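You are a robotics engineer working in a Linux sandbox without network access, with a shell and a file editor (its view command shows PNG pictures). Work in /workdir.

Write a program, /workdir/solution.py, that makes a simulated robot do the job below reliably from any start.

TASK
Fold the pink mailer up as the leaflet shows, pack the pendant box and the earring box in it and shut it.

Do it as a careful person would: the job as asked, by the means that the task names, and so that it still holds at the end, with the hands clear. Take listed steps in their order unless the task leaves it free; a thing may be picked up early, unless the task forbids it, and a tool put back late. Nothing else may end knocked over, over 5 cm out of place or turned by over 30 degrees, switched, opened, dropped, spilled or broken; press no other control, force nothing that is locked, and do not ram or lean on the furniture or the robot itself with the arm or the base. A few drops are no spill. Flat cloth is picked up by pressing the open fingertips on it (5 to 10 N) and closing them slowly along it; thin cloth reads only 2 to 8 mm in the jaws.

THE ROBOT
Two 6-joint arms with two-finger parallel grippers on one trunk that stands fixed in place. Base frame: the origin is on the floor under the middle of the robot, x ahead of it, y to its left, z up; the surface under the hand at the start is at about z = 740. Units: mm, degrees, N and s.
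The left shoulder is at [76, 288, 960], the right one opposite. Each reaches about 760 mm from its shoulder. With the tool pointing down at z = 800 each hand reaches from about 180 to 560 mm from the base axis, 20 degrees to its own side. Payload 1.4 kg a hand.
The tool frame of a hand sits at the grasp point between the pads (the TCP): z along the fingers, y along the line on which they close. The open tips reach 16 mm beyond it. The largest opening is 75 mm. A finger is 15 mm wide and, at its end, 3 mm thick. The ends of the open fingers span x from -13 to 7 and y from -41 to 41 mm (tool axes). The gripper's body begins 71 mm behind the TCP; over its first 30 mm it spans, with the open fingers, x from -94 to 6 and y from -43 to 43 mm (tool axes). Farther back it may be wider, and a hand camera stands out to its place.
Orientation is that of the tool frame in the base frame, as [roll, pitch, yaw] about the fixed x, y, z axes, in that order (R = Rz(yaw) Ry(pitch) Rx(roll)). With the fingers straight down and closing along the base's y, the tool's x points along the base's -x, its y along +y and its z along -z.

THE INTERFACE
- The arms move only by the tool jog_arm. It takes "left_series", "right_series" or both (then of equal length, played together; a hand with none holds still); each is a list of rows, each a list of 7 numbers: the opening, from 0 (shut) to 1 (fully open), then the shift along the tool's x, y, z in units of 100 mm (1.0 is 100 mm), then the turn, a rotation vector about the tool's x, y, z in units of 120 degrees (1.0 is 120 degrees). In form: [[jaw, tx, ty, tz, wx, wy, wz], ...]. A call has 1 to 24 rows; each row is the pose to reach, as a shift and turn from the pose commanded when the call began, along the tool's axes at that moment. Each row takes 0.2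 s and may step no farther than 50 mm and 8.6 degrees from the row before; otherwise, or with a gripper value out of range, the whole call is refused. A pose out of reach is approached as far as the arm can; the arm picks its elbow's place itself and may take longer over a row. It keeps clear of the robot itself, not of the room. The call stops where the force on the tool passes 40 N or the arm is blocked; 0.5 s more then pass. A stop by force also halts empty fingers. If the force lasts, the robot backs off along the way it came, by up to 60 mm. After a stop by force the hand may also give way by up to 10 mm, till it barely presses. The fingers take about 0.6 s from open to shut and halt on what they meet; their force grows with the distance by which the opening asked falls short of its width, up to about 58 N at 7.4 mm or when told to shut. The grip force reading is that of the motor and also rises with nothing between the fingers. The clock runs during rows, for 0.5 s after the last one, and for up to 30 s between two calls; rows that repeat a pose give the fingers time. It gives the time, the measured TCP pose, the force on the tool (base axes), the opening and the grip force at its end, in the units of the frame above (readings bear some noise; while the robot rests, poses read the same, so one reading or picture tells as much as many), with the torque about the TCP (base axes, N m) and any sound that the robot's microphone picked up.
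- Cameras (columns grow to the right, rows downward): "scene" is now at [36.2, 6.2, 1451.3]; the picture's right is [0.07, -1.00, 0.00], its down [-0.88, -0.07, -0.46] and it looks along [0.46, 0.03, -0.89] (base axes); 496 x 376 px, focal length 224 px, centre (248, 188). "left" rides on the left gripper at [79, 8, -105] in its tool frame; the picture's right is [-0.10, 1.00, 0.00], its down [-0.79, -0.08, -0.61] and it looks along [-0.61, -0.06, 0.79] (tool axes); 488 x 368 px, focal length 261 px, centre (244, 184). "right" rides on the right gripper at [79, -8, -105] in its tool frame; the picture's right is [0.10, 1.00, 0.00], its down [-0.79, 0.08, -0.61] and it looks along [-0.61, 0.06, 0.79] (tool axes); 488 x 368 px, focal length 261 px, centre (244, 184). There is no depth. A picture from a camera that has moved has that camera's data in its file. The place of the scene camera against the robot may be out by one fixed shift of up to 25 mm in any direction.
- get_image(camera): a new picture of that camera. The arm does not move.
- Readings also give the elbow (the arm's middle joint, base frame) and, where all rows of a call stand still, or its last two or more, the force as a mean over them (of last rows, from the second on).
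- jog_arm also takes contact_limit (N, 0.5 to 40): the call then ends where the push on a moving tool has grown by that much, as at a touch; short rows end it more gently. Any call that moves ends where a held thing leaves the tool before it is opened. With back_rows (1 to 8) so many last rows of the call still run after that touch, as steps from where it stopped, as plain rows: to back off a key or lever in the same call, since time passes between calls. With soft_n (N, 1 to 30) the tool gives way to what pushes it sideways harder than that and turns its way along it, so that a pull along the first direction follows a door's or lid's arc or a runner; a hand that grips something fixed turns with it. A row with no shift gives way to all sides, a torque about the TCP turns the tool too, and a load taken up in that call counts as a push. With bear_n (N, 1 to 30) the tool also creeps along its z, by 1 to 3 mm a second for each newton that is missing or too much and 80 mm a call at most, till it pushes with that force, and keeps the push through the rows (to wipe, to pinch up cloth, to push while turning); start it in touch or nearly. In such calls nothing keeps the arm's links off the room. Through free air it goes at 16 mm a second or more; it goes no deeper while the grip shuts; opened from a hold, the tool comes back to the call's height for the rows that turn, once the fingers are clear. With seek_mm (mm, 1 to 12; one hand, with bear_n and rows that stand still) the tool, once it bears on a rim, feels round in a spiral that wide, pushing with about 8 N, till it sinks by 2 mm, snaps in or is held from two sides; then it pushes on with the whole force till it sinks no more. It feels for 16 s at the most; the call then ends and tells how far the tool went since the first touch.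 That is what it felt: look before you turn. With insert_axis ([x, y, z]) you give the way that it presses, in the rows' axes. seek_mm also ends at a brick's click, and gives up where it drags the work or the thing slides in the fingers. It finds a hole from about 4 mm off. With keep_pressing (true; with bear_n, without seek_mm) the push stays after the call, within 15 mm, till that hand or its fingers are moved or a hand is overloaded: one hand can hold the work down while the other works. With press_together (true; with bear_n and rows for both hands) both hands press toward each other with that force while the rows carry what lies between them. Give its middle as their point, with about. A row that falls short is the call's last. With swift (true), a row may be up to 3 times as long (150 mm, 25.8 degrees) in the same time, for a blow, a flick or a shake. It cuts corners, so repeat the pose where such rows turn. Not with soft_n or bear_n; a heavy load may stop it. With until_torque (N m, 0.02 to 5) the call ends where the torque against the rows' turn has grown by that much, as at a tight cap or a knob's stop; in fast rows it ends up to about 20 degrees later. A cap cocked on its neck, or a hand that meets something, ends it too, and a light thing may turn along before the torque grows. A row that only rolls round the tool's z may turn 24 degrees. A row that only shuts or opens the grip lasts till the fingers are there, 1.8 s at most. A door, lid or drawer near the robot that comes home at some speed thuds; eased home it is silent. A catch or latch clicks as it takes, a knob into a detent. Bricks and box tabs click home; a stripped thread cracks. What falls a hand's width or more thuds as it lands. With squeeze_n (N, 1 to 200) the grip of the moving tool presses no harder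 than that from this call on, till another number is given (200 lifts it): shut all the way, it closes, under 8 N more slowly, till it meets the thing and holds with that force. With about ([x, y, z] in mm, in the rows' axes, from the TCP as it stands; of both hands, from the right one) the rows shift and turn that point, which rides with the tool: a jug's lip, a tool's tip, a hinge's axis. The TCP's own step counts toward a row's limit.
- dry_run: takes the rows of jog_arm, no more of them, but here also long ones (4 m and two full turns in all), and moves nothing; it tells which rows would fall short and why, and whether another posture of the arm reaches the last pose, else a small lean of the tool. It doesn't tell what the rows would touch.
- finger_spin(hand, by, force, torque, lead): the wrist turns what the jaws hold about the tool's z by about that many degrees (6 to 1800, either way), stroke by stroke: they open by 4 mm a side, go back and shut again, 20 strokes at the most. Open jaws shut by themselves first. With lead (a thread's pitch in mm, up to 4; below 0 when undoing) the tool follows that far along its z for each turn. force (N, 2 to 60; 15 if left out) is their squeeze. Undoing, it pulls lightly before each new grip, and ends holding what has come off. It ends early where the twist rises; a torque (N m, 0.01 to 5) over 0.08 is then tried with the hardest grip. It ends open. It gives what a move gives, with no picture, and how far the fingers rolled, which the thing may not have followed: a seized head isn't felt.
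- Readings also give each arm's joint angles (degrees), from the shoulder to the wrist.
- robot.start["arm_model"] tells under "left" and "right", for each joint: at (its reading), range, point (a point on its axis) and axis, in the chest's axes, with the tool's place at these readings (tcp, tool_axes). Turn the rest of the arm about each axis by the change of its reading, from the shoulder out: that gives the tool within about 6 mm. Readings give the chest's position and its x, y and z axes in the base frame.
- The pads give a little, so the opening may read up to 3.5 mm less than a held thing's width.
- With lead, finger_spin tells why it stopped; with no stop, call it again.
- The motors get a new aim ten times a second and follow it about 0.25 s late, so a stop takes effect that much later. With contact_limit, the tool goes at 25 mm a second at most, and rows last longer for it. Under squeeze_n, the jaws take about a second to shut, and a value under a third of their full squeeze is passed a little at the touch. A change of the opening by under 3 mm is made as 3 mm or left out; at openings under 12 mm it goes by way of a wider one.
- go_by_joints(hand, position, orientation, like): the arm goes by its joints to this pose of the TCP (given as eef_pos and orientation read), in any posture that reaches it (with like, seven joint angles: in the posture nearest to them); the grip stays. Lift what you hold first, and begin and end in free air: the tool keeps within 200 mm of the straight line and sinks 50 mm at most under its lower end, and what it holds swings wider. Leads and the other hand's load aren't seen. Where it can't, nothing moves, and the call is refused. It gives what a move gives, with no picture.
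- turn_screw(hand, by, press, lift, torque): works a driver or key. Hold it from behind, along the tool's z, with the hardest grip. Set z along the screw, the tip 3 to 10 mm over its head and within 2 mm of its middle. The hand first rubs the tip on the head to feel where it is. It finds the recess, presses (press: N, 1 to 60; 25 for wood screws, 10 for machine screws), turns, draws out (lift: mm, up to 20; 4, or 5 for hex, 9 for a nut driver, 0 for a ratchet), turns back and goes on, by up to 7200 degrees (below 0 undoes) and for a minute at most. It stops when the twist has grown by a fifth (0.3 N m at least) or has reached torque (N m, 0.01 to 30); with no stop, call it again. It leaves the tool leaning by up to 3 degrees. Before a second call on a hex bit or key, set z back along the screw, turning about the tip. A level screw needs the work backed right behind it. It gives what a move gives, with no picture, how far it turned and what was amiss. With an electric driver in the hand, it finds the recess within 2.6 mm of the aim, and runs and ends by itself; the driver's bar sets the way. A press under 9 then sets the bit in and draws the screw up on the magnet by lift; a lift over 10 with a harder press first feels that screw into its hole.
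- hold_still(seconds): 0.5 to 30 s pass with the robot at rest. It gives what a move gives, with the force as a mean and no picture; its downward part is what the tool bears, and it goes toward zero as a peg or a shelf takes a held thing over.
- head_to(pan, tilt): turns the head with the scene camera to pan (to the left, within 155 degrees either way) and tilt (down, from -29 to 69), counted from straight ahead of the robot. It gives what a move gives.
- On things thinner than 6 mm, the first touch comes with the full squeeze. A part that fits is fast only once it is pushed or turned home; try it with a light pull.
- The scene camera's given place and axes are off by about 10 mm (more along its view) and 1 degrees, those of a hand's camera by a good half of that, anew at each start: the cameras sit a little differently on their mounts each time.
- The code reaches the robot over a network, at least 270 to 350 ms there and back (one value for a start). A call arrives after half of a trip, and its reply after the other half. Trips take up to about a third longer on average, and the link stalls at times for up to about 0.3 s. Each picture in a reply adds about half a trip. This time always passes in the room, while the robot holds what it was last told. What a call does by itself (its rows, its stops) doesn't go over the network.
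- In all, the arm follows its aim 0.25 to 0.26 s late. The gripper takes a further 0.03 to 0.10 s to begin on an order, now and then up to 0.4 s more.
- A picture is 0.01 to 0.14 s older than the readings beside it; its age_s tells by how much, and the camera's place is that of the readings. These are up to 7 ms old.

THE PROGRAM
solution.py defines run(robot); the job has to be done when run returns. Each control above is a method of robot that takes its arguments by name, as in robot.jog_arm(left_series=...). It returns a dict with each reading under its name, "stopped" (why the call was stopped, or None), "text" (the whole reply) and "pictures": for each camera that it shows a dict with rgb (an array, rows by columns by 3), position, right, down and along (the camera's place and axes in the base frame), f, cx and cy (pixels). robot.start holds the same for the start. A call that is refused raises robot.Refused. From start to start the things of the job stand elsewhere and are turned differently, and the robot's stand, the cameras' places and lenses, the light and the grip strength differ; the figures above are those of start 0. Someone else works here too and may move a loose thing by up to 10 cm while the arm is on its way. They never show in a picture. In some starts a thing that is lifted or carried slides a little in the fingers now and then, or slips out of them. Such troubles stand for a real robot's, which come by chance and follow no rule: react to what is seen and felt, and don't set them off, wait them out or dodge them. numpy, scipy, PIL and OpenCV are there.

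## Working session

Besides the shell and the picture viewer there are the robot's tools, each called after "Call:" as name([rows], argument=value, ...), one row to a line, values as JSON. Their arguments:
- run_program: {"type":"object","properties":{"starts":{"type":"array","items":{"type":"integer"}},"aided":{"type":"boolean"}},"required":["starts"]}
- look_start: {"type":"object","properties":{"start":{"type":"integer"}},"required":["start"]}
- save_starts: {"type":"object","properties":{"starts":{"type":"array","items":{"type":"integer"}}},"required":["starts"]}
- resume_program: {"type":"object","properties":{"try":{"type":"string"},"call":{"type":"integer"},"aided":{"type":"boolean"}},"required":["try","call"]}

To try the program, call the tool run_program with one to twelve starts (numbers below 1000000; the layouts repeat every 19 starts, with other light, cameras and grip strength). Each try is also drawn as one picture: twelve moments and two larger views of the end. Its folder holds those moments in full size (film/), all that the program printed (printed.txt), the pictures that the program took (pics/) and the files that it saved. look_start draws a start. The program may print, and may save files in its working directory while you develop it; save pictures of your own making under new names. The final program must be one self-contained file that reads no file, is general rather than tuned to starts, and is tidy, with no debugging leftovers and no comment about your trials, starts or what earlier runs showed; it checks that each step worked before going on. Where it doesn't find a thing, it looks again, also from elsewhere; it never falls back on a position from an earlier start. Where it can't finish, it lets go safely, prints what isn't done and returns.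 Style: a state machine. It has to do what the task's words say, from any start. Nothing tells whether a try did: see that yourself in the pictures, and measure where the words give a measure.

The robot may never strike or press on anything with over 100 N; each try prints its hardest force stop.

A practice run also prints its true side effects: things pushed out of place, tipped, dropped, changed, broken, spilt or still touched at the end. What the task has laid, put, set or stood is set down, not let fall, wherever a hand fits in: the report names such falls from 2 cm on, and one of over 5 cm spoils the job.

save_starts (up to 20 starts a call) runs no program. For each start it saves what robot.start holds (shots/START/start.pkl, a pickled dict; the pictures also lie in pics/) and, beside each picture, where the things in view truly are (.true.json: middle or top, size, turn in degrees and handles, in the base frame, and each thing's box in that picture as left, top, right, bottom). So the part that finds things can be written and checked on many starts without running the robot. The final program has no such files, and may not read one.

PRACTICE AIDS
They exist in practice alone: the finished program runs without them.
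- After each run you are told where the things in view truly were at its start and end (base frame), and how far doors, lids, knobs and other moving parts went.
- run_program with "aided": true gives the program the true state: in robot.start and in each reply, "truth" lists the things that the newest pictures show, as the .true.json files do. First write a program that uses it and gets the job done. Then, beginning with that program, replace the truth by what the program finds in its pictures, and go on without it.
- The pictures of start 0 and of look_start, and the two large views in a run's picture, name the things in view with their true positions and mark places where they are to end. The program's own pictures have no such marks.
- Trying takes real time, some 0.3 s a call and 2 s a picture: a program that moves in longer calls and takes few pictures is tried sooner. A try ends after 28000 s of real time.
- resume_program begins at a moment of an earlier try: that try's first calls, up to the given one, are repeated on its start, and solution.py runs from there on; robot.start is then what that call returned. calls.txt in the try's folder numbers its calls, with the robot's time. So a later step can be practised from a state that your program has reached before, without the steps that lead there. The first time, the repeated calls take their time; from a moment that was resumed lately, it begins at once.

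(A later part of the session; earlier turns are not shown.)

```bash
cd /workdir; ls; ls src dev; wc -l src/* dev/*.py; cat dev/x3.py
```

```text
__pycache__
dev
pics
runs
shots
solution.py
src
start0
v
dev:
bundle.py
c4.py
cal4.py
d1.py
dbg.py
design.py
e1.py
e2.py
e3.py
e4.py
e5.py
err.py
fake.py
fing.py
flatfit.py
harness.py
kin.py
last.sh
ld.py
lib0.py
lib1.py
lib2.py
mk.py
mk.sh
mont.py
o.sh
rect.py
runs
shots
t1.py
tab.py
top.py
top2.py
top3.py
trk.py
v
x1.py
x2.py
x3.py
x4.py

src:
a_geom.py
b_arm.py
c_mailer.py
e_motion.py
f_strokes.py
    86 src/a_geom.py
   188 src/b_arm.py
   114 src/c_mailer.py
   187 src/e_motion.py
   238 src/f_strokes.py
    30 dev/bundle.py
     1 dev/c4.py
    18 dev/cal4.py
    16 dev/d1.py
    10 dev/dbg.py
    50 dev/design.py
    22 dev/e1.py
    28 dev/e2.py
    29 dev/e3.py
    41 dev/e4.py
    48 dev/e5.py
    30 dev/err.py
    22 dev/fake.py
    14 dev/fing.py
    75 dev/flatfit.py
    86 dev/harness.py
    49 dev/kin.py
     9 dev/ld.py
    35 dev/lib0.py
    61 dev/lib1.py
   159 dev/lib2.py
     7 dev/mk.py
    13 dev/mont.py
    21 dev/rect.py
    12 dev/t1.py
     7 dev/tab.py
    17 dev/top.py
    17 dev/top2.py
    12 dev/top3.py
    14 dev/trk.py
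    42 dev/x1.py
    64 dev/x2.py
   131 dev/x3.py
    16 dev/x4.py
  2019 total
class X(Strokes, Dev2):
    def lift(s, h, wing, edge, wall, force, squeeze, places, skews, twists, depth=25):
        k = SIDE[h]; options = []
        def folds(a): return {wing: 40, wall: a, **({'lid': 6 * min(1, a / 13)} if wall == 'back wall' else {})}
        def ride(aim, a, twist):
            r = s.riding(aim, wing, {wing: 40}, folds(a))
            return replace(r, jaw=0, axes=r.axes @ turn(twist * a / 90 * EY), force=force * s.mailer.folded(folds(a)).frames()[wing][0][:, 2])
        for skew, twist in itertools.product(skews, twists):
            aims = s.scoop(wing, edge, depth, 40, tool(180, 50, 90 * k) @ turn(skew * EY))
            options.append(aims + [ride(aims[-1], a, twist) for a in (13, 30, 50, 70, 96)])
        aims = s.best(h, options, [wing])
        card = np.concatenate([s.standing(s.mailer.folded({wall: a})) for a in (60, 98)])
        hold = s.hold(OTHER[h], s.holding(OTHER[h], places, card, s.swept(h, aims[2::2])))
        s.slip_under(h, aims[:4]); s.grip(h, 0, squeeze); s.look_held(h)
        s.move(step=10, **{h: aims[4:7]}); s.show(h); s.peek(h, 'scene')
        s.move(step=10, **{h: aims[7:]}); s.show(h); s.peek(h, 'scene')
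        rest = replace(aims[6], force=(0, 0, 0))
        s.move(**{h: [replace(aims[7], force=(0, 0, 0)), rest]}); s.move(least=3, **{h: [replace(rest, jaw=40), rest.drawn_back(50, jaw=40)]})
        s.let_go(OTHER[h], hold)
    def clasp(s, h):
        k = SIDE[h]; options = []; up = s.mailer.folded({'front wall': 90})
        for y, lean, cam in itertools.product((25, 35, 45), (0, 10, 20, 30, 40), (90, -90)):
            axes = tool(cam, lean, 90 * k); way = np.sign(axes[0, 1]); tip = corner(axes, -EZ) * EX
            options.append([Aim(vec(x, k * y, CARD), axes, jaw, point=tip + way * jaw / 2 * EY) for x, jaw in ((-48, 66), (-51, 3))])
        others = balls(s.mailer.world(sheet(vec(-100, 0, 60), 200 * EX, 200 * EZ, 20)), -10)
        wide, shut = s.best(h, options, ['front wall'], others)
        s.travel(h, wide.moved(70 * EZ)); s.move(**{h: [wide.moved(5 * EZ)]}); s.settle(h, 2)
        s.move(least=3, **{h: [replace(wide, force=-4 * EZ)]}); s.show(h)
        s.move(step=2.5, **{h: [replace(shut, force=-4 * EZ)]}); s.grip(h, 0, 40); s.show(h)
        s.move(least=3, **{h: [replace(shut, jaw=0, force=-16 * EZ)]}); s.show(h)
    def now(s, h):
        tip, axes = s.arms[h].tip(s.arms[h].target)
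        return Aim(s.mailer.local(tip), s.mailer.axes.T @ axes, s.arms[h].jaw)
    def drag(s, h, x, y, yaw):
        aim = s.now(h); off = s.where(h) - aim.place; start = s.mailer; aim = aim.moved(off * [1, 1, 0])
        s.move(least=2, **{h: [replace(aim, force=-2 * EZ)]})
        s.move(step=10, **{h: [s.carried(replace(aim, force=-2 * EZ), Mailer(*p)) for p in np.linspace([start.x, start.y, start.yaw], [x, y, yaw], 5)[1:]]})
        s.mailer = Mailer(x, y, yaw, start.folds); s.move(least=3, **{h: [replace(aim, force=-16 * EZ)]}); s.show(h)
    def on(s, h, x, front, o, phi, r, out, jaw, force, finger):
        k = SIDE[h]; names = [f'{h} {n}' for n in ('outer wall', 'wall top', 'inner wall')]
        axes, shift = s.mailer.folded(dict(zip(names, (o, phi / 2, phi / 2)))).frames()[names[2]]
        return Aim(shift + axes @ vec(x, k * (INNER_HINGE + r), 0), turn(-k * out * EX) @ tool(180, front, 180), jaw, force * axes[:, 2], vec(2, finger * k * jaw / 2, 0))
    def raise_wall(s, h):
        k = SIDE[h]; names = [f'{h} {n}' for n in ('outer wall', 'wall top', 'inner wall')]; options = []
        for x, front in itertools.product((-10, 0), (20, 26, 32, 38)):
            aims = s.scoop(names[2], (x, k * WALL_END), 20, 20, tool(180, 52, 90 * k))[:2]
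            aims += [s.on(h, x, front * sh, o, phi, 44, out, 26, .8, 1) for o, phi, out, sh in ((0, 18, 52, 0), (12, 22, 52, 0), (30, 24, 50, .3), (50, 24, 44, .6), (70, 24, 36, 1), (90, 26, 30, 1), (90, 55, 26, 1))]
            options.append(aims)
        o = s.arms[OTHER[h]]
        aims = s.best(h, options, names + [f'{h} front ear', f'{h} back ear'], o.outline(o.q, 0))
        s.slip_under(h, aims[:4]); s.look_held(h)
        s.move(step=10, **{h: aims[4:]}); s.look_held(h)
        s.move(step=12, **{h: [replace(a, force=0 * EZ) for a in (aims[-2], aims[-3], aims[-3].drawn_back(45))]})
    def roll(s, h):
        k = SIDE[h]; names = [f'{h} {n}' for n in ('outer wall', 'wall top', 'inner wall')]; options = []
        o0, phi0 = s.mailer.folds[names[0]], s.mailer.folds[names[1]] + s.mailer.folds[names[2]]
        for x, front in itertools.product((-10, 0), (30, 36)):
            aims = [s.on(h, x, front, o, phi, 42, out, 74, f, -1) for o, phi, out, f in ((o0 - 12, phi0, 20, 0), (o0 + 10, phi0, 20, .8), (90, phi0 + 12, 15, 1), (90, 65, 8, 1.7), (90, 90, 0, 2), (90, 112, 0, 2), (90, 135, 0, 2))]
            aims += [Aim(vec(x, k * 84.5, 26), tool(180, front, 180), 70, point=vec(2, 0, 0))]
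            options.append(aims)
        o = s.arms[OTHER[h]]
        aims = s.best(h, options, names + [f'{h} front ear', f'{h} back ear'], o.outline(o.q, 0))
        s.travel(h, aims[0]); s.move(step=8, **{h: aims[1:5]}); s.look_held(h)
        s.move(step=6, **{h: aims[5:]}); s.look_held(h)
        s.grip(h, 0, 16); s.look_held(h)
        s.mailer = s.mailer.folded(dict.fromkeys(names, 90))
    def both_ears(s, h):
        k = SIDE[h]; o = s.arms[OTHER[h]]; options = []; b0 = s.mailer.folds['back wall']; keep = s.mailer
        def top(name, wall, angle, r):
            hgt = np.interp(r, [0, 25.6, 50.3], [115.2, 113.6, 99.3]) * (1 if 'back' in name else -1)
            return keep.folded({wall: angle, name: 90}).place(name, (hgt, k * (EAR_HINGE + r), 1.5))
        def aim(b, rf, rb, lean, **kw):
            f, p = top(f'{h} front ear', 'front wall', 92, rf), top(f'{h} back ear', 'back wall', b, rb); d = p - f
            return Aim((f + p) / 2, turn(-atan2(d[2], d[0]) * EY) @ tool(90 * k, lean, 90 * k), norm(d) - 4, point=vec(6, 0, -13), **kw)
        for rf, rb, lean in itertools.product((10, 20, 30, 40), (30, 36), (50, 56, 62)):
            options.append([aim(b0, rf, rb, lean), aim(85, rf, rb, lean), aim(93, rf, rb, lean)])
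        s.mailer = keep.folded({'back wall': 92})
        aims = s.best(h, options, [f'{h} front ear', f'{h} back ear', 'front wall'], o.outline(o.q, 0)); s.mailer = keep
        print([a.jaw for a in aims])
        s.travel(h, aims[0].moved(25 * EZ)); s.move(**{h: [aims[0].moved(5 * EZ)]}); s.settle(h, 1.5)
        s.move(least=3, **{h: [replace(aims[0], force=-7 * EZ)]}); s.look_held(h)
        s.move(step=1.5, **{h: [replace(a, force=-10 * EZ) for a in aims[1:]]}); s.look_held(h)
        s.move(least=3, **{h: [replace(aims[-1], force=-18 * EZ)]}); s.look_held(h)
    def push(s, h, marks, aims, rest, more=()):
        s.travel(h, aims[0]); s.settle(h, 2.5)
        s.move(step=7, **{h: aims[1:]}); s.show(h); s.peek(h, 'scene', tag='held')
        for f in more:
            s.move(least=3, **{h: [replace(aims[-1], force=f * marks[-1].way)]}); s.show(h); s.peek(h, 'scene', tag=f'held {f}')
        s.move(step=14, **{h: [replace(a, force=(0, 0, 0)) for a in aims[-2:rest:-1]] + [aims[rest].moved(-8 * marks[rest].way, force=(0, 0, 0))]})
def body(s):
    go = [not MARK]
    def stage(name):
        if not go[0]: go[0] = name == MARK; return False
        stage.last = name; return True
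    if stage('p1'):
        s.begin(); s.carry(305, 240, 0, (78, 135)); s.see(); s.mark('p1')
    if stage('wing'):
        s.park(Rr)
        s.hook(L, [(180, 131.3)], 90); s.see({'left lid wing': 11}, (L, 'scene')); s.mark('wing')
    if stage('b1'):
        s.park(L); s.lift(L, 'left lid wing', (180, 131.3), 'back wall', 2, 5, [(x, y) for x in (-50, -35) for y in (-45, -20, 0)], (-35, -25, -15, -5), (30, 45, 60, 75)); s.see({'back wall': 48, 'left lid wing': 18}, (L, Rr, 'scene')); s.park(L); s.mark('b1')
    if stage('b2'):
        b = s.mailer.folds['back wall']; assert b > 25
        wall = lambda a: np.interp(a, [130, 160], [140, 500])
        marks = [s.mark_on('back wall', a, p, wall(a), 'lid') for a, p in ((b, (175, 68)), (b + 15, (170, 65)), (75, (150, 55)), (95, (125, 40)), (115, (108, 30)), (135, (108, 25)), (157, (108, 25)))]
        marks[0] = marks[0].ahead(); aims = s.plan(L, marks, ['lid', 'back wall', 'left lid wing', 'left back ear'])
        hold = s.hold(Rr, s.holding(Rr, [(0, -y) for y in (175, 185)], np.concatenate([s.standing(m.mailer) for m in marks]), s.swept(L, aims)))
        s.push(L, marks, aims, 1, (12, 15)); s.mailer = s.mailer.folded({'back wall': 87}); s.park(L); s.let_go(Rr, hold); s.park(Rr); s.see(cams=('scene', L)); s.mark('b2')
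    if stage('p2'):
        s.carry(420, 240, 0, (0, WALL_END)); s.see(); s.mark('p2')
    if stage('w1'):
        s.park(Rr); s.hook(L, [(0, -WALL_END), (-28.5, -222)], -90); s.see({'right inner wall': 6}, (L, 'scene')); s.mark('w1')
    if stage('f1'):
        s.hook(L, [(-80, -135)], -90); s.see({'right front ear': 11}, (L, 'scene')); s.mark('f1')
    if stage('f2'):
        assert s.mailer.folds['right front ear'] > 6
        s.park(L); s.lift(Rr, 'right front ear', (-104, -130), 'front wall', 4, 20, [(x, y) for x in (-5, 5) for y in (45, 20, 0)], (-30, -15, 0), (-30, -45, -60, -75), 35)
        s.see({'front wall': 45, 'right front ear': 18}, (L, Rr, 'scene')); s.park(L); s.park(Rr); s.mark('f2')
    if stage('clasp'):
        s.clasp(L); s.see({'front wall': 90}, (L, 'scene')); s.mark('clasp')
    if stage('ears'):
        for n, x in (('right back ear', 73), ('right front ear', -80)):
            b = s.mailer.folds[n]
            marks = [s.mark_on(n, a, (x, -124), 35) for a in (b, *np.linspace(b + 15, 164, 10))]
            marks[0] = marks[0].ahead(); aims = s.plan(Rr, marks, [n], s.arms[L].outline(s.arms[L].q, 0))
            s.push(Rr, marks, aims, -6); s.see({n: 85}, (Rr, 'scene'))
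        s.park(Rr); s.mark('ears')
    if stage('e'):
        s.both_ears(Rr); s.see({'back wall': 91}, (Rr, 'scene'))
        a = s.now(L); s.move(least=2, left=[a]); s.grip(L, 24, 200); s.move(left=[a.moved(70 * EZ, jaw=24)]); s.park(L); s.see({}, (Rr, 'scene')); s.mark('e')
def run(robot): launch(robot, X, body)
```

```bash
cd /workdir; cat src/a_geom.py src/b_arm.py src/c_mailer.py
```

```text
"""Folds the pink mailer, packs the pendant box and the earring box in it, and shuts it.

Units are mm, degrees and N. "World" is the robot's base frame. The mailer's own frame has its
origin on the table under the middle of the base, X toward the lid, Y to the left and Z up.
"""
import itertools
from dataclasses import dataclass, field, replace

import cv2
import numpy as np
from scipy.ndimage import gaussian_filter1d
from scipy.optimize import least_squares
from scipy.spatial.transform import Rotation

TABLE = 740.0
EX, EY, EZ = np.eye(3)
SIDE = {"left": 1, "right": -1}
OTHER = {"left": "right", "right": "left"}


class Trouble(Exception):
    """A step did not go as planned; the state machine looks again and decides anew."""


# ---------------------------------------------------------------- geometry

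def sin(deg):
    return np.sin(np.radians(deg))


def cos(deg):
    return np.cos(np.radians(deg))


def atan2(y, x):
    return np.degrees(np.arctan2(y, x))


def wrap(deg):
    return (deg + 180) % 360 - 180


def norm(v):
    return np.linalg.norm(v, axis=-1)


def dot(a, b):
    return np.sum(a * b, axis=-1)


def vec(x, y, z):
    return np.stack(np.broadcast_arrays(x, y, z), axis=-1).astype(float)


def turn(rotvec):
    return Rotation.from_rotvec(np.array(rotvec, float), degrees=True).as_matrix()


def rotvec(matrix):
    return Rotation.from_matrix(matrix).as_rotvec(degrees=True)


def heading(deg):
    return vec(cos(deg), sin(deg), 0)


def tool(camera, lean=0, toward=0):
    """Orientation of a hand that points down with its camera on the side `camera` (an azimuth),
    after its wrist has leant over by `lean` toward the azimuth `toward`."""
    return turn(lean * heading(toward + 90)) @ turn((camera - 180) * EZ) @ np.diag([-1.0, 1, -1])


def line(a, b, step):
    a, b = np.asarray(a, float), np.asarray(b, float)
    return np.linspace(a, b, int(norm(b - a) / step) + 2)


def sheet(corner, along, across, step):
    """Points that cover a parallelogram."""
    return (line(corner, corner + along, step)[:, None] + line(0 * across, across, step)).reshape(-1, 3)


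def balls(points, radius=0.0):
    return np.c_[points, np.full(len(points), radius)]


# ---------------------------------------------------------------- the arms

JOINT_LOW = np.array([-148.0, -88, 22, -88, 2, -118])
JOINT_HIGH = np.array([173.0, 118, 175, 88, 178, 118])
UPPER_ARM, FOREARM, ELBOW_BEND, WRIST_LINK = 264.0, 252.24, 13.755, 73.95
WRIST = np.array([-44.0, 0, -166.3])             # wrist centre in the tool frame
TIP = np.array([-2.0, 0, 16])                    # midway between the fingertips, in the tool frame
OPEN = 75.0
STIFFNESS = np.radians([80, 80, 80, 10, 10, 10])  # N m per degree of lag
PLAY = np.array([.15, .42, .35, .28, .25, .28])  # lag that friction leaves in each joint
FLEX = np.array([.07, .07, .07, .8, .8, .8])     # degrees per N m that the motors do not read
LINK_MASS = np.array([1.3, .9, .45, .4, .55])
ROOM_SIDE = 660.0                                # the arms keep within this of the robot's middle
PIVOT = np.array([400.0, 0, TABLE])


class Chain:
    """Nominal forward kinematics of an arm, for one posture or an array of them."""

    def __init__(self, hand, q):
        s = SIDE[hand]
        q = np.moveaxis(np.asarray(q, float), -1, 0)
        out = heading(-s * q[0])
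        across = np.cross(EZ, out)

        def link(angle):
            return out * sin(angle)[..., None] + EZ * cos(angle)[..., None]

        self.root = np.array([60, 300.0 * s, 960]) + 0 * out
        self.shoulder = self.root + 20 * out
        self.elbow = self.shoulder + UPPER_ARM * link(q[1])
        self.knuckle = self.elbow + FOREARM * link(q[1] + q[2] - ELBOW_BEND)
        last = link(q[1] + q[2] + q[3])
        self.wrist = self.knuckle + WRIST_LINK * last
        self.swing = np.cross(last, across)
        swing, roll = (s * (q[4] - 90))[..., None], (-s * q[5])[..., None]
        y, z = across * cos(swing) - last * sin(swing), last * cos(swing) + across * sin(swing)
        self.axes = np.stack([y * sin(roll) - self.swing * cos(roll), y * cos(roll) + self.swing * sin(roll), z], -1)
        self.tcp = self.wrist - self.axes @ WRIST
        self.joint_axes = np.stack([-s * EZ + 0 * out, across, across, across, s * self.swing, -s * z], -2)
        self.joint_places = np.stack([self.root, self.shoulder, self.elbow, self.knuckle, self.wrist, self.wrist], -2)

    def torques(self, point, force):
        """Joint torques with which `point` pushes with `force`."""
        lever = (point[..., None, :] - self.joint_places) / 1000
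        return dot(np.cross(self.joint_axes, lever), np.asarray(force, float)[..., None, :])

    def weight(self):
        """Joint torques that the arm's own weight exerts."""
        z = self.axes[..., 2]
        centres = [(self.shoulder + self.elbow) / 2, (self.elbow + self.knuckle) / 2, (self.knuckle + self.wrist) / 2,
                   self.wrist + 30 * z, self.wrist + 90 * z + 10 * self.axes[..., 0]]
        return sum(self.torques(c, -9.81 * m * EZ) * (np.arange(6) <= k + 1)
                   for k, (c, m) in enumerate(zip(centres, LINK_MASS)))


def inverse(hand, tcp, axes):
    """Nominal joint angles for TCP poses. Out of reach, the elbow comes out below its range."""
    s = SIDE[hand]
    wrist = tcp + axes @ WRIST - [60, 300.0 * s, 960]
    azimuth = atan2(wrist[..., 1], wrist[..., 0])
    out = heading(azimuth)
    across, z = np.cross(EZ, out), axes[..., 2]
    last = z - across * dot(z, across)[..., None]
    last = last / norm(last)[..., None]
    swing = atan2(dot(z, across), dot(z, last))
    y = across * cos(swing)[..., None] - last * sin(swing)[..., None]
    roll = atan2(dot(axes[..., 0], y), dot(axes[..., 1], y))
    knuckle = wrist - WRIST_LINK * last - 20 * out
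    a, b = dot(knuckle, out), knuckle[..., 2]
    c = (a * a + b * b - UPPER_ARM ** 2 - FOREARM ** 2) / (2 * UPPER_ARM * FOREARM)
    bend = np.degrees(np.arccos(np.clip(c, -1, 1))) - 100 * np.maximum(c - 1, 0)
    shoulder = atan2(a, b) - atan2(FOREARM * sin(bend), UPPER_ARM + FOREARM * cos(bend))
    elbow = bend + ELBOW_BEND
    pitch = wrap(atan2(dot(last, out), last[..., 2]) - shoulder - elbow)
    return np.stack([-s * azimuth, shoulder, elbow, pitch, 90 + s * swing, -s * roll], -1)


def joint_margin(q):
    return np.minimum(q - JOINT_LOW, JOINT_HIGH - q).min(-1)


def hand_distance(points, opening):
    """Distances of points, given in the tool frame, from the fingers and from the rest of the hand."""
    x, y, z = points[..., 0], np.abs(points[..., 1]), points[..., 2]
    depth, gap = 16 - z, y - opening / 2
    fingers = np.maximum.reduce([-depth, depth - 90, x - 6, (-6.5 - depth - x) * .707, -gap,
                                 (gap - 1.5 - .29 * depth) * .96])
    body = np.maximum.reduce([z + 71, -101 - z, x - 6, -94 - x, y - np.maximum(45, opening / 2 + 27)])
    neck = np.maximum.reduce([z + 101, -190 - z, np.hypot(x + 44, y) - 32])
    camera = np.sqrt((x - np.clip(x, -14, 81)) ** 2 + y ** 2 + (z + 108) ** 2) - 5 - 18 * (x > 55)
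    return fingers, np.minimum.reduce([body, neck, camera])


def hand_balls(opening):
    """Balls that outline a hand, in the tool frame."""
    points = [sheet(vec(-94, -max(45, opening / 2 + 27), z), 100 * EX, 2 * max(45, opening / 2 + 27) * EY, 25)
              for z in (-71, -101)]
    for s, depth in itertools.product((1, -1), (0, 20, 40, 60, 85)):
        y = s * (opening / 2 + 1.5 + .29 * depth)
        points.append(line([5.5, y, 16 - depth], [-6.5 - depth, y, 16 - depth], 25))
    return np.r_[balls(np.concatenate(points)), [[81, 0, -108, 23], [30, 0, -108, 6], [-44, 0, -130, 32]]]


def link_balls(chain):
    """Balls that outline an arm from its shoulder to its wrist."""
    places = [chain.wrist, chain.wrist - 55 * chain.swing, chain.knuckle]
    places += [chain.knuckle + (chain.elbow - chain.knuckle) * t for t in (.2, .4, .6, .8, 1)]
    places += [chain.elbow + (chain.shoulder - chain.elbow) * t for t in (.25, .5)]
    places = np.stack(places, -2)
    return np.concatenate([places, np.full(places.shape[:-1] + (1,), 38.0)], -1)


class Arm:
    """One arm: what its motors read, what it was last told, and how its true pose differs.

    `errors` holds the joints' offsets (0:6), the shift and turn of the camera on its mount (6:12),
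    those of the whole arm (12:18), and how much more than FLEX the big and small joints sag (18:20).
    """

    def __init__(self, hand, start):
        self.hand, self.errors = hand, np.zeros(20)
        self.read(start)
        chain, picture = Chain(hand, self.q), start["pictures"][hand]
        axes = Rotation.from_matrix(np.column_stack([picture[k] for k in ("right", "down", "along")])).as_matrix()
        self.mount = chain.axes.T @ (picture["position"] - chain.tcp), chain.axes.T @ axes
        self.jaw, self.drift = min(self.opening, OPEN), np.zeros(6)
        self.halt()

    def read(self, reply):
        axes = Rotation.from_euler("xyz", reply[self.hand + "_orientation"], degrees=True).as_matrix()
        self.q = inverse(self.hand, np.array(reply[self.hand + "_eef_pos"], float), axes)
        self.opening = reply[self.hand + "_opening"]

    def halt(self):
        """After a stop, the robot's command is where the arm stands."""
        self.command, self.target = self.q.copy(), self.q.copy()
        self.trim, self.push = np.zeros(6), np.zeros(6)

    def sag(self, q, errors):
        return errors[:6] + FLEX * (1 + np.repeat(errors[18:], 3)) * Chain(self.hand, q).weight()

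    def frame(self, q, errors=None):
        """True place and axes of the tool at the readings q."""
        errors = self.errors if errors is None else errors
        chain, tilt = Chain(self.hand, q + self.sag(q, errors)), turn(errors[15:18])
        return PIVOT + (chain.tcp - PIVOT) @ tilt.T + errors[12:15], tilt @ chain.axes

    def tip(self, q=None):
        tcp, axes = self.frame(self.q if q is None else q)
        return tcp + axes @ TIP, axes

    def camera(self, q, errors=None):
        errors = self.errors if errors is None else errors
        tcp, axes = self.frame(q, errors)
        return tcp + axes @ (self.mount[0] + errors[6:9]), axes @ turn(errors[9:12]) @ self.mount[1]

    def posture(self, tip, axes):
        """The readings at which the fingertips truly have this pose."""
        tilt = turn(self.errors[15:18])
        q = inverse(self.hand, PIVOT + (tip - axes @ TIP - PIVOT - self.errors[12:15]) @ tilt, tilt.T @ axes)
        return q - self.sag(q - self.errors[:6], self.errors)

    def outline(self, q, opening):
        """Balls that outline the hand and the arm in one posture."""
        (tcp, axes), hand = self.frame(q), hand_balls(opening)
        return np.r_[np.c_[tcp + hand[:, :3] @ axes.T, hand[:, 3]], link_balls(Chain(self.hand, q))]

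    def clearance(self, postures, opening, obstacles):
        """For each posture, how far the fingers and the rest of the arm keep from the obstacle balls."""
        tcp, axes = self.frame(postures)
        fingers, rest = hand_distance((obstacles[:, :3] - tcp[:, None]) @ axes, np.reshape(opening, (-1, 1)))
        links = link_balls(Chain(self.hand, postures))
        centres = links[..., :3]
        squares = dot(centres, centres)[..., None] - 2 * centres @ obstacles[:, :3].T
        arm = np.sqrt(np.abs(squares.min(1) + dot(obstacles[:, :3], obstacles[:, :3]))) - links[0, 0, 3]
        return (fingers - obstacles[:, 3]).min(1), (np.minimum(rest, arm) - obstacles[:, 3]).min(1)

    def headroom(self, postures, opening):
        """For each posture, how far the fingers and the rest of the arm keep from the table and the room's sides."""
        (tcp, axes), hand = self.frame(postures), hand_balls(opening)
        links = link_balls(Chain(self.hand, postures))
        centres = np.concatenate([tcp[:, None] + hand[:, :3] @ axes.transpose(0, 2, 1), links[..., :3]], 1)
        room = np.minimum(centres[..., 2] - TABLE, ROOM_SIDE - np.abs(centres[..., 1])) - np.r_[hand[:, 3], links[0, :, 3]]
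        tips = np.r_[hand[:, 2] > -40, np.zeros(links.shape[1], bool)]
        return room[:, tips].min(1), room[:, ~tips].min(1)


# ---------------------------------------------------------------- the mailer

CARD = 3.0
HALF_LENGTH, HALF_WIDTH, WALL = 54.0, 88.0, 63.2
EAR_HINGE, WING_HINGE, TOP_HINGE, INNER_HINGE, WALL_END = 84.7, 77.2, 151.0, 158.0, 219.2
LID_HINGE, TUCK_HINGE, TUCK_END = 117.2, 222.3, 281.0


@dataclass
class Panel:
    parent: str          # the panel it hangs on
    hinge: np.ndarray    # a point of its crease on the flat blank
    outward: np.ndarray  # the way it lies from that crease on the flat blank
    outline: np.ndarray  # its corners on the flat blank, anticlockwise

    def __post_init__(self):
        self.hinge, self.outward = vec(*self.hinge, CARD / 2), vec(*self.outward, 0)
        outline = np.array(self.outline, np.float32)
        self.outline = (outline if cv2.contourArea(outline, True) > 0 else outline[::-1]).astype(float)
        corner, size = outline.min(0), np.ptp(outline, axis=0)
        grid = sheet(vec(*corner, 0), size[0] * EX, size[1] * EY, 14)[:, :2]
        inside = [p for p in grid if cv2.pointPolygonTest(outline, tuple(p), True) > 5]
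        rim = [line(a, b, 8)[1:] for a, b in zip(outline, np.roll(outline, -1, 0))]
        points = np.concatenate(rim + [np.reshape(inside, (-1, 2))])
        self.points = vec(*points.T, CARD / 2)


def blank():
    """The panels of the flat mailer; each comes after the one it hangs on."""
    def both_halves(half):
        return half + [(x, -y) for x, y in half[::-1]]

    notch = [(-LID_HINGE + 10.7 * sin(a), 10.7 * cos(a)) for a in (0, 30, 60, 85)]
    rounding = [(259 + 22 * sin(a), 50.8 + 22 * cos(a)) for a in (0, 22.5, 45, 67.5, 90)]
    ear = [(57.4, EAR_HINGE), (115.2, EAR_HINGE), (113.6, 110.3), (99.3, 135), (61, 135), (57.4, 131.3)]
    wing = [(216, WING_HINGE), (197.3, 131.3), (164.3, 131.3), (150, 121.5), (139, 112), (130.5, 102), (125, 93),
            (121.5, 85), (120.3, WING_HINGE)]
    tab = [(48.4, WALL_END), (38, WALL_END), (38, 222), (19, 222), (19, WALL_END)]
    inner = [(51.4, INNER_HINGE)] + tab + [(-x, y) for x, y in tab[::-1]] + [(-51.4, INNER_HINGE)]
    panels = {
        "base": Panel("", (0, 0), (1, 0), both_halves([(-HALF_LENGTH, HALF_WIDTH), (HALF_LENGTH, HALF_WIDTH)])),
        "front wall": Panel("base", (-HALF_LENGTH, 0), (-1, 0),
                            both_halves([(-HALF_LENGTH, EAR_HINGE), (-LID_HINGE, EAR_HINGE)] + notch)),
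        "back wall": Panel("base", (HALF_LENGTH, 0), (1, 0),
                           both_halves([(HALF_LENGTH, EAR_HINGE), (LID_HINGE, EAR_HINGE)])),
        "lid": Panel("back wall", (LID_HINGE, 0), (1, 0),
                     both_halves([(LID_HINGE, WING_HINGE), (TUCK_HINGE, WING_HINGE)])),
        "tuck flap": Panel("lid", (TUCK_HINGE, 0), (1, 0), both_halves([(TUCK_HINGE, 72.8)] + rounding)),
    }
    for side, s in SIDE.items():
        def add(name, parent, hinge, outline):
            panels[f"{side} {name}"] = Panel(parent, (0, s * hinge), (0, s), np.array(outline) * [1, s])

        add("front ear", "front wall", EAR_HINGE, np.array(ear) * [-1, 1])
        add("back ear", "back wall", EAR_HINGE, ear)
        add("lid wing", "lid", WING_HINGE, wing)
        add("outer wall", "base", HALF_WIDTH,
            [(55.6, HALF_WIDTH), (55.6, TOP_HINGE), (-55.6, TOP_HINGE), (-55.6, HALF_WIDTH)])
        add("wall top", f"{side} outer wall", TOP_HINGE,
            [(55.6, TOP_HINGE), (55.6, INNER_HINGE), (-55.6, INNER_HINGE), (-55.6, TOP_HINGE)])
        add("inner wall", f"{side} wall top", INNER_HINGE, inner)
    return panels


PANELS = blank()
CREASES = [name for name in PANELS if name != "base"]


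@dataclass
class Mailer:
    """Where the mailer stands, and how far each of its creases is folded."""
    x: float
    y: float
    yaw: float
    folds: dict = field(default_factory=lambda: dict.fromkeys(CREASES, 0.0))

    @property
    def origin(self):
        return vec(self.x, self.y, TABLE)

    @property
    def axes(self):
        return turn(self.yaw * EZ)

    def world(self, points):
        return self.origin + np.asarray(points, float) @ self.axes.T

    def local(self, points):
        return (points - self.origin) @ self.axes

    def folded(self, folds):
        return replace(self, folds={**self.folds, **folds})

    def frames(self):
        """For each panel, the turn and shift that take it from the flat blank to the mailer's frame."""
        frames = {"base": (np.eye(3), np.zeros(3))}
        turns = turn([self.folds[name] * np.cross(PANELS[name].outward, EZ) for name in CREASES])
        for name, fold in zip(CREASES, turns):
            panel = PANELS[name]
            axes, shift = frames[panel.parent]
            frames[name] = axes @ fold, shift + axes @ (panel.hinge - fold @ panel.hinge)
        return frames

    def place(self, name, point):
        """Where a point of the flat blank, riding on that panel, is in the mailer's frame."""
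        axes, shift = self.frames()[name]
        return shift + np.asarray(point, float) @ axes.T

    def outline(self, names=PANELS):
        frames = self.frames()
        points = [frames[name][1] + PANELS[name].points @ frames[name][0].T for name in names]
        return balls(self.world(np.concatenate(points)), CARD / 2)
```

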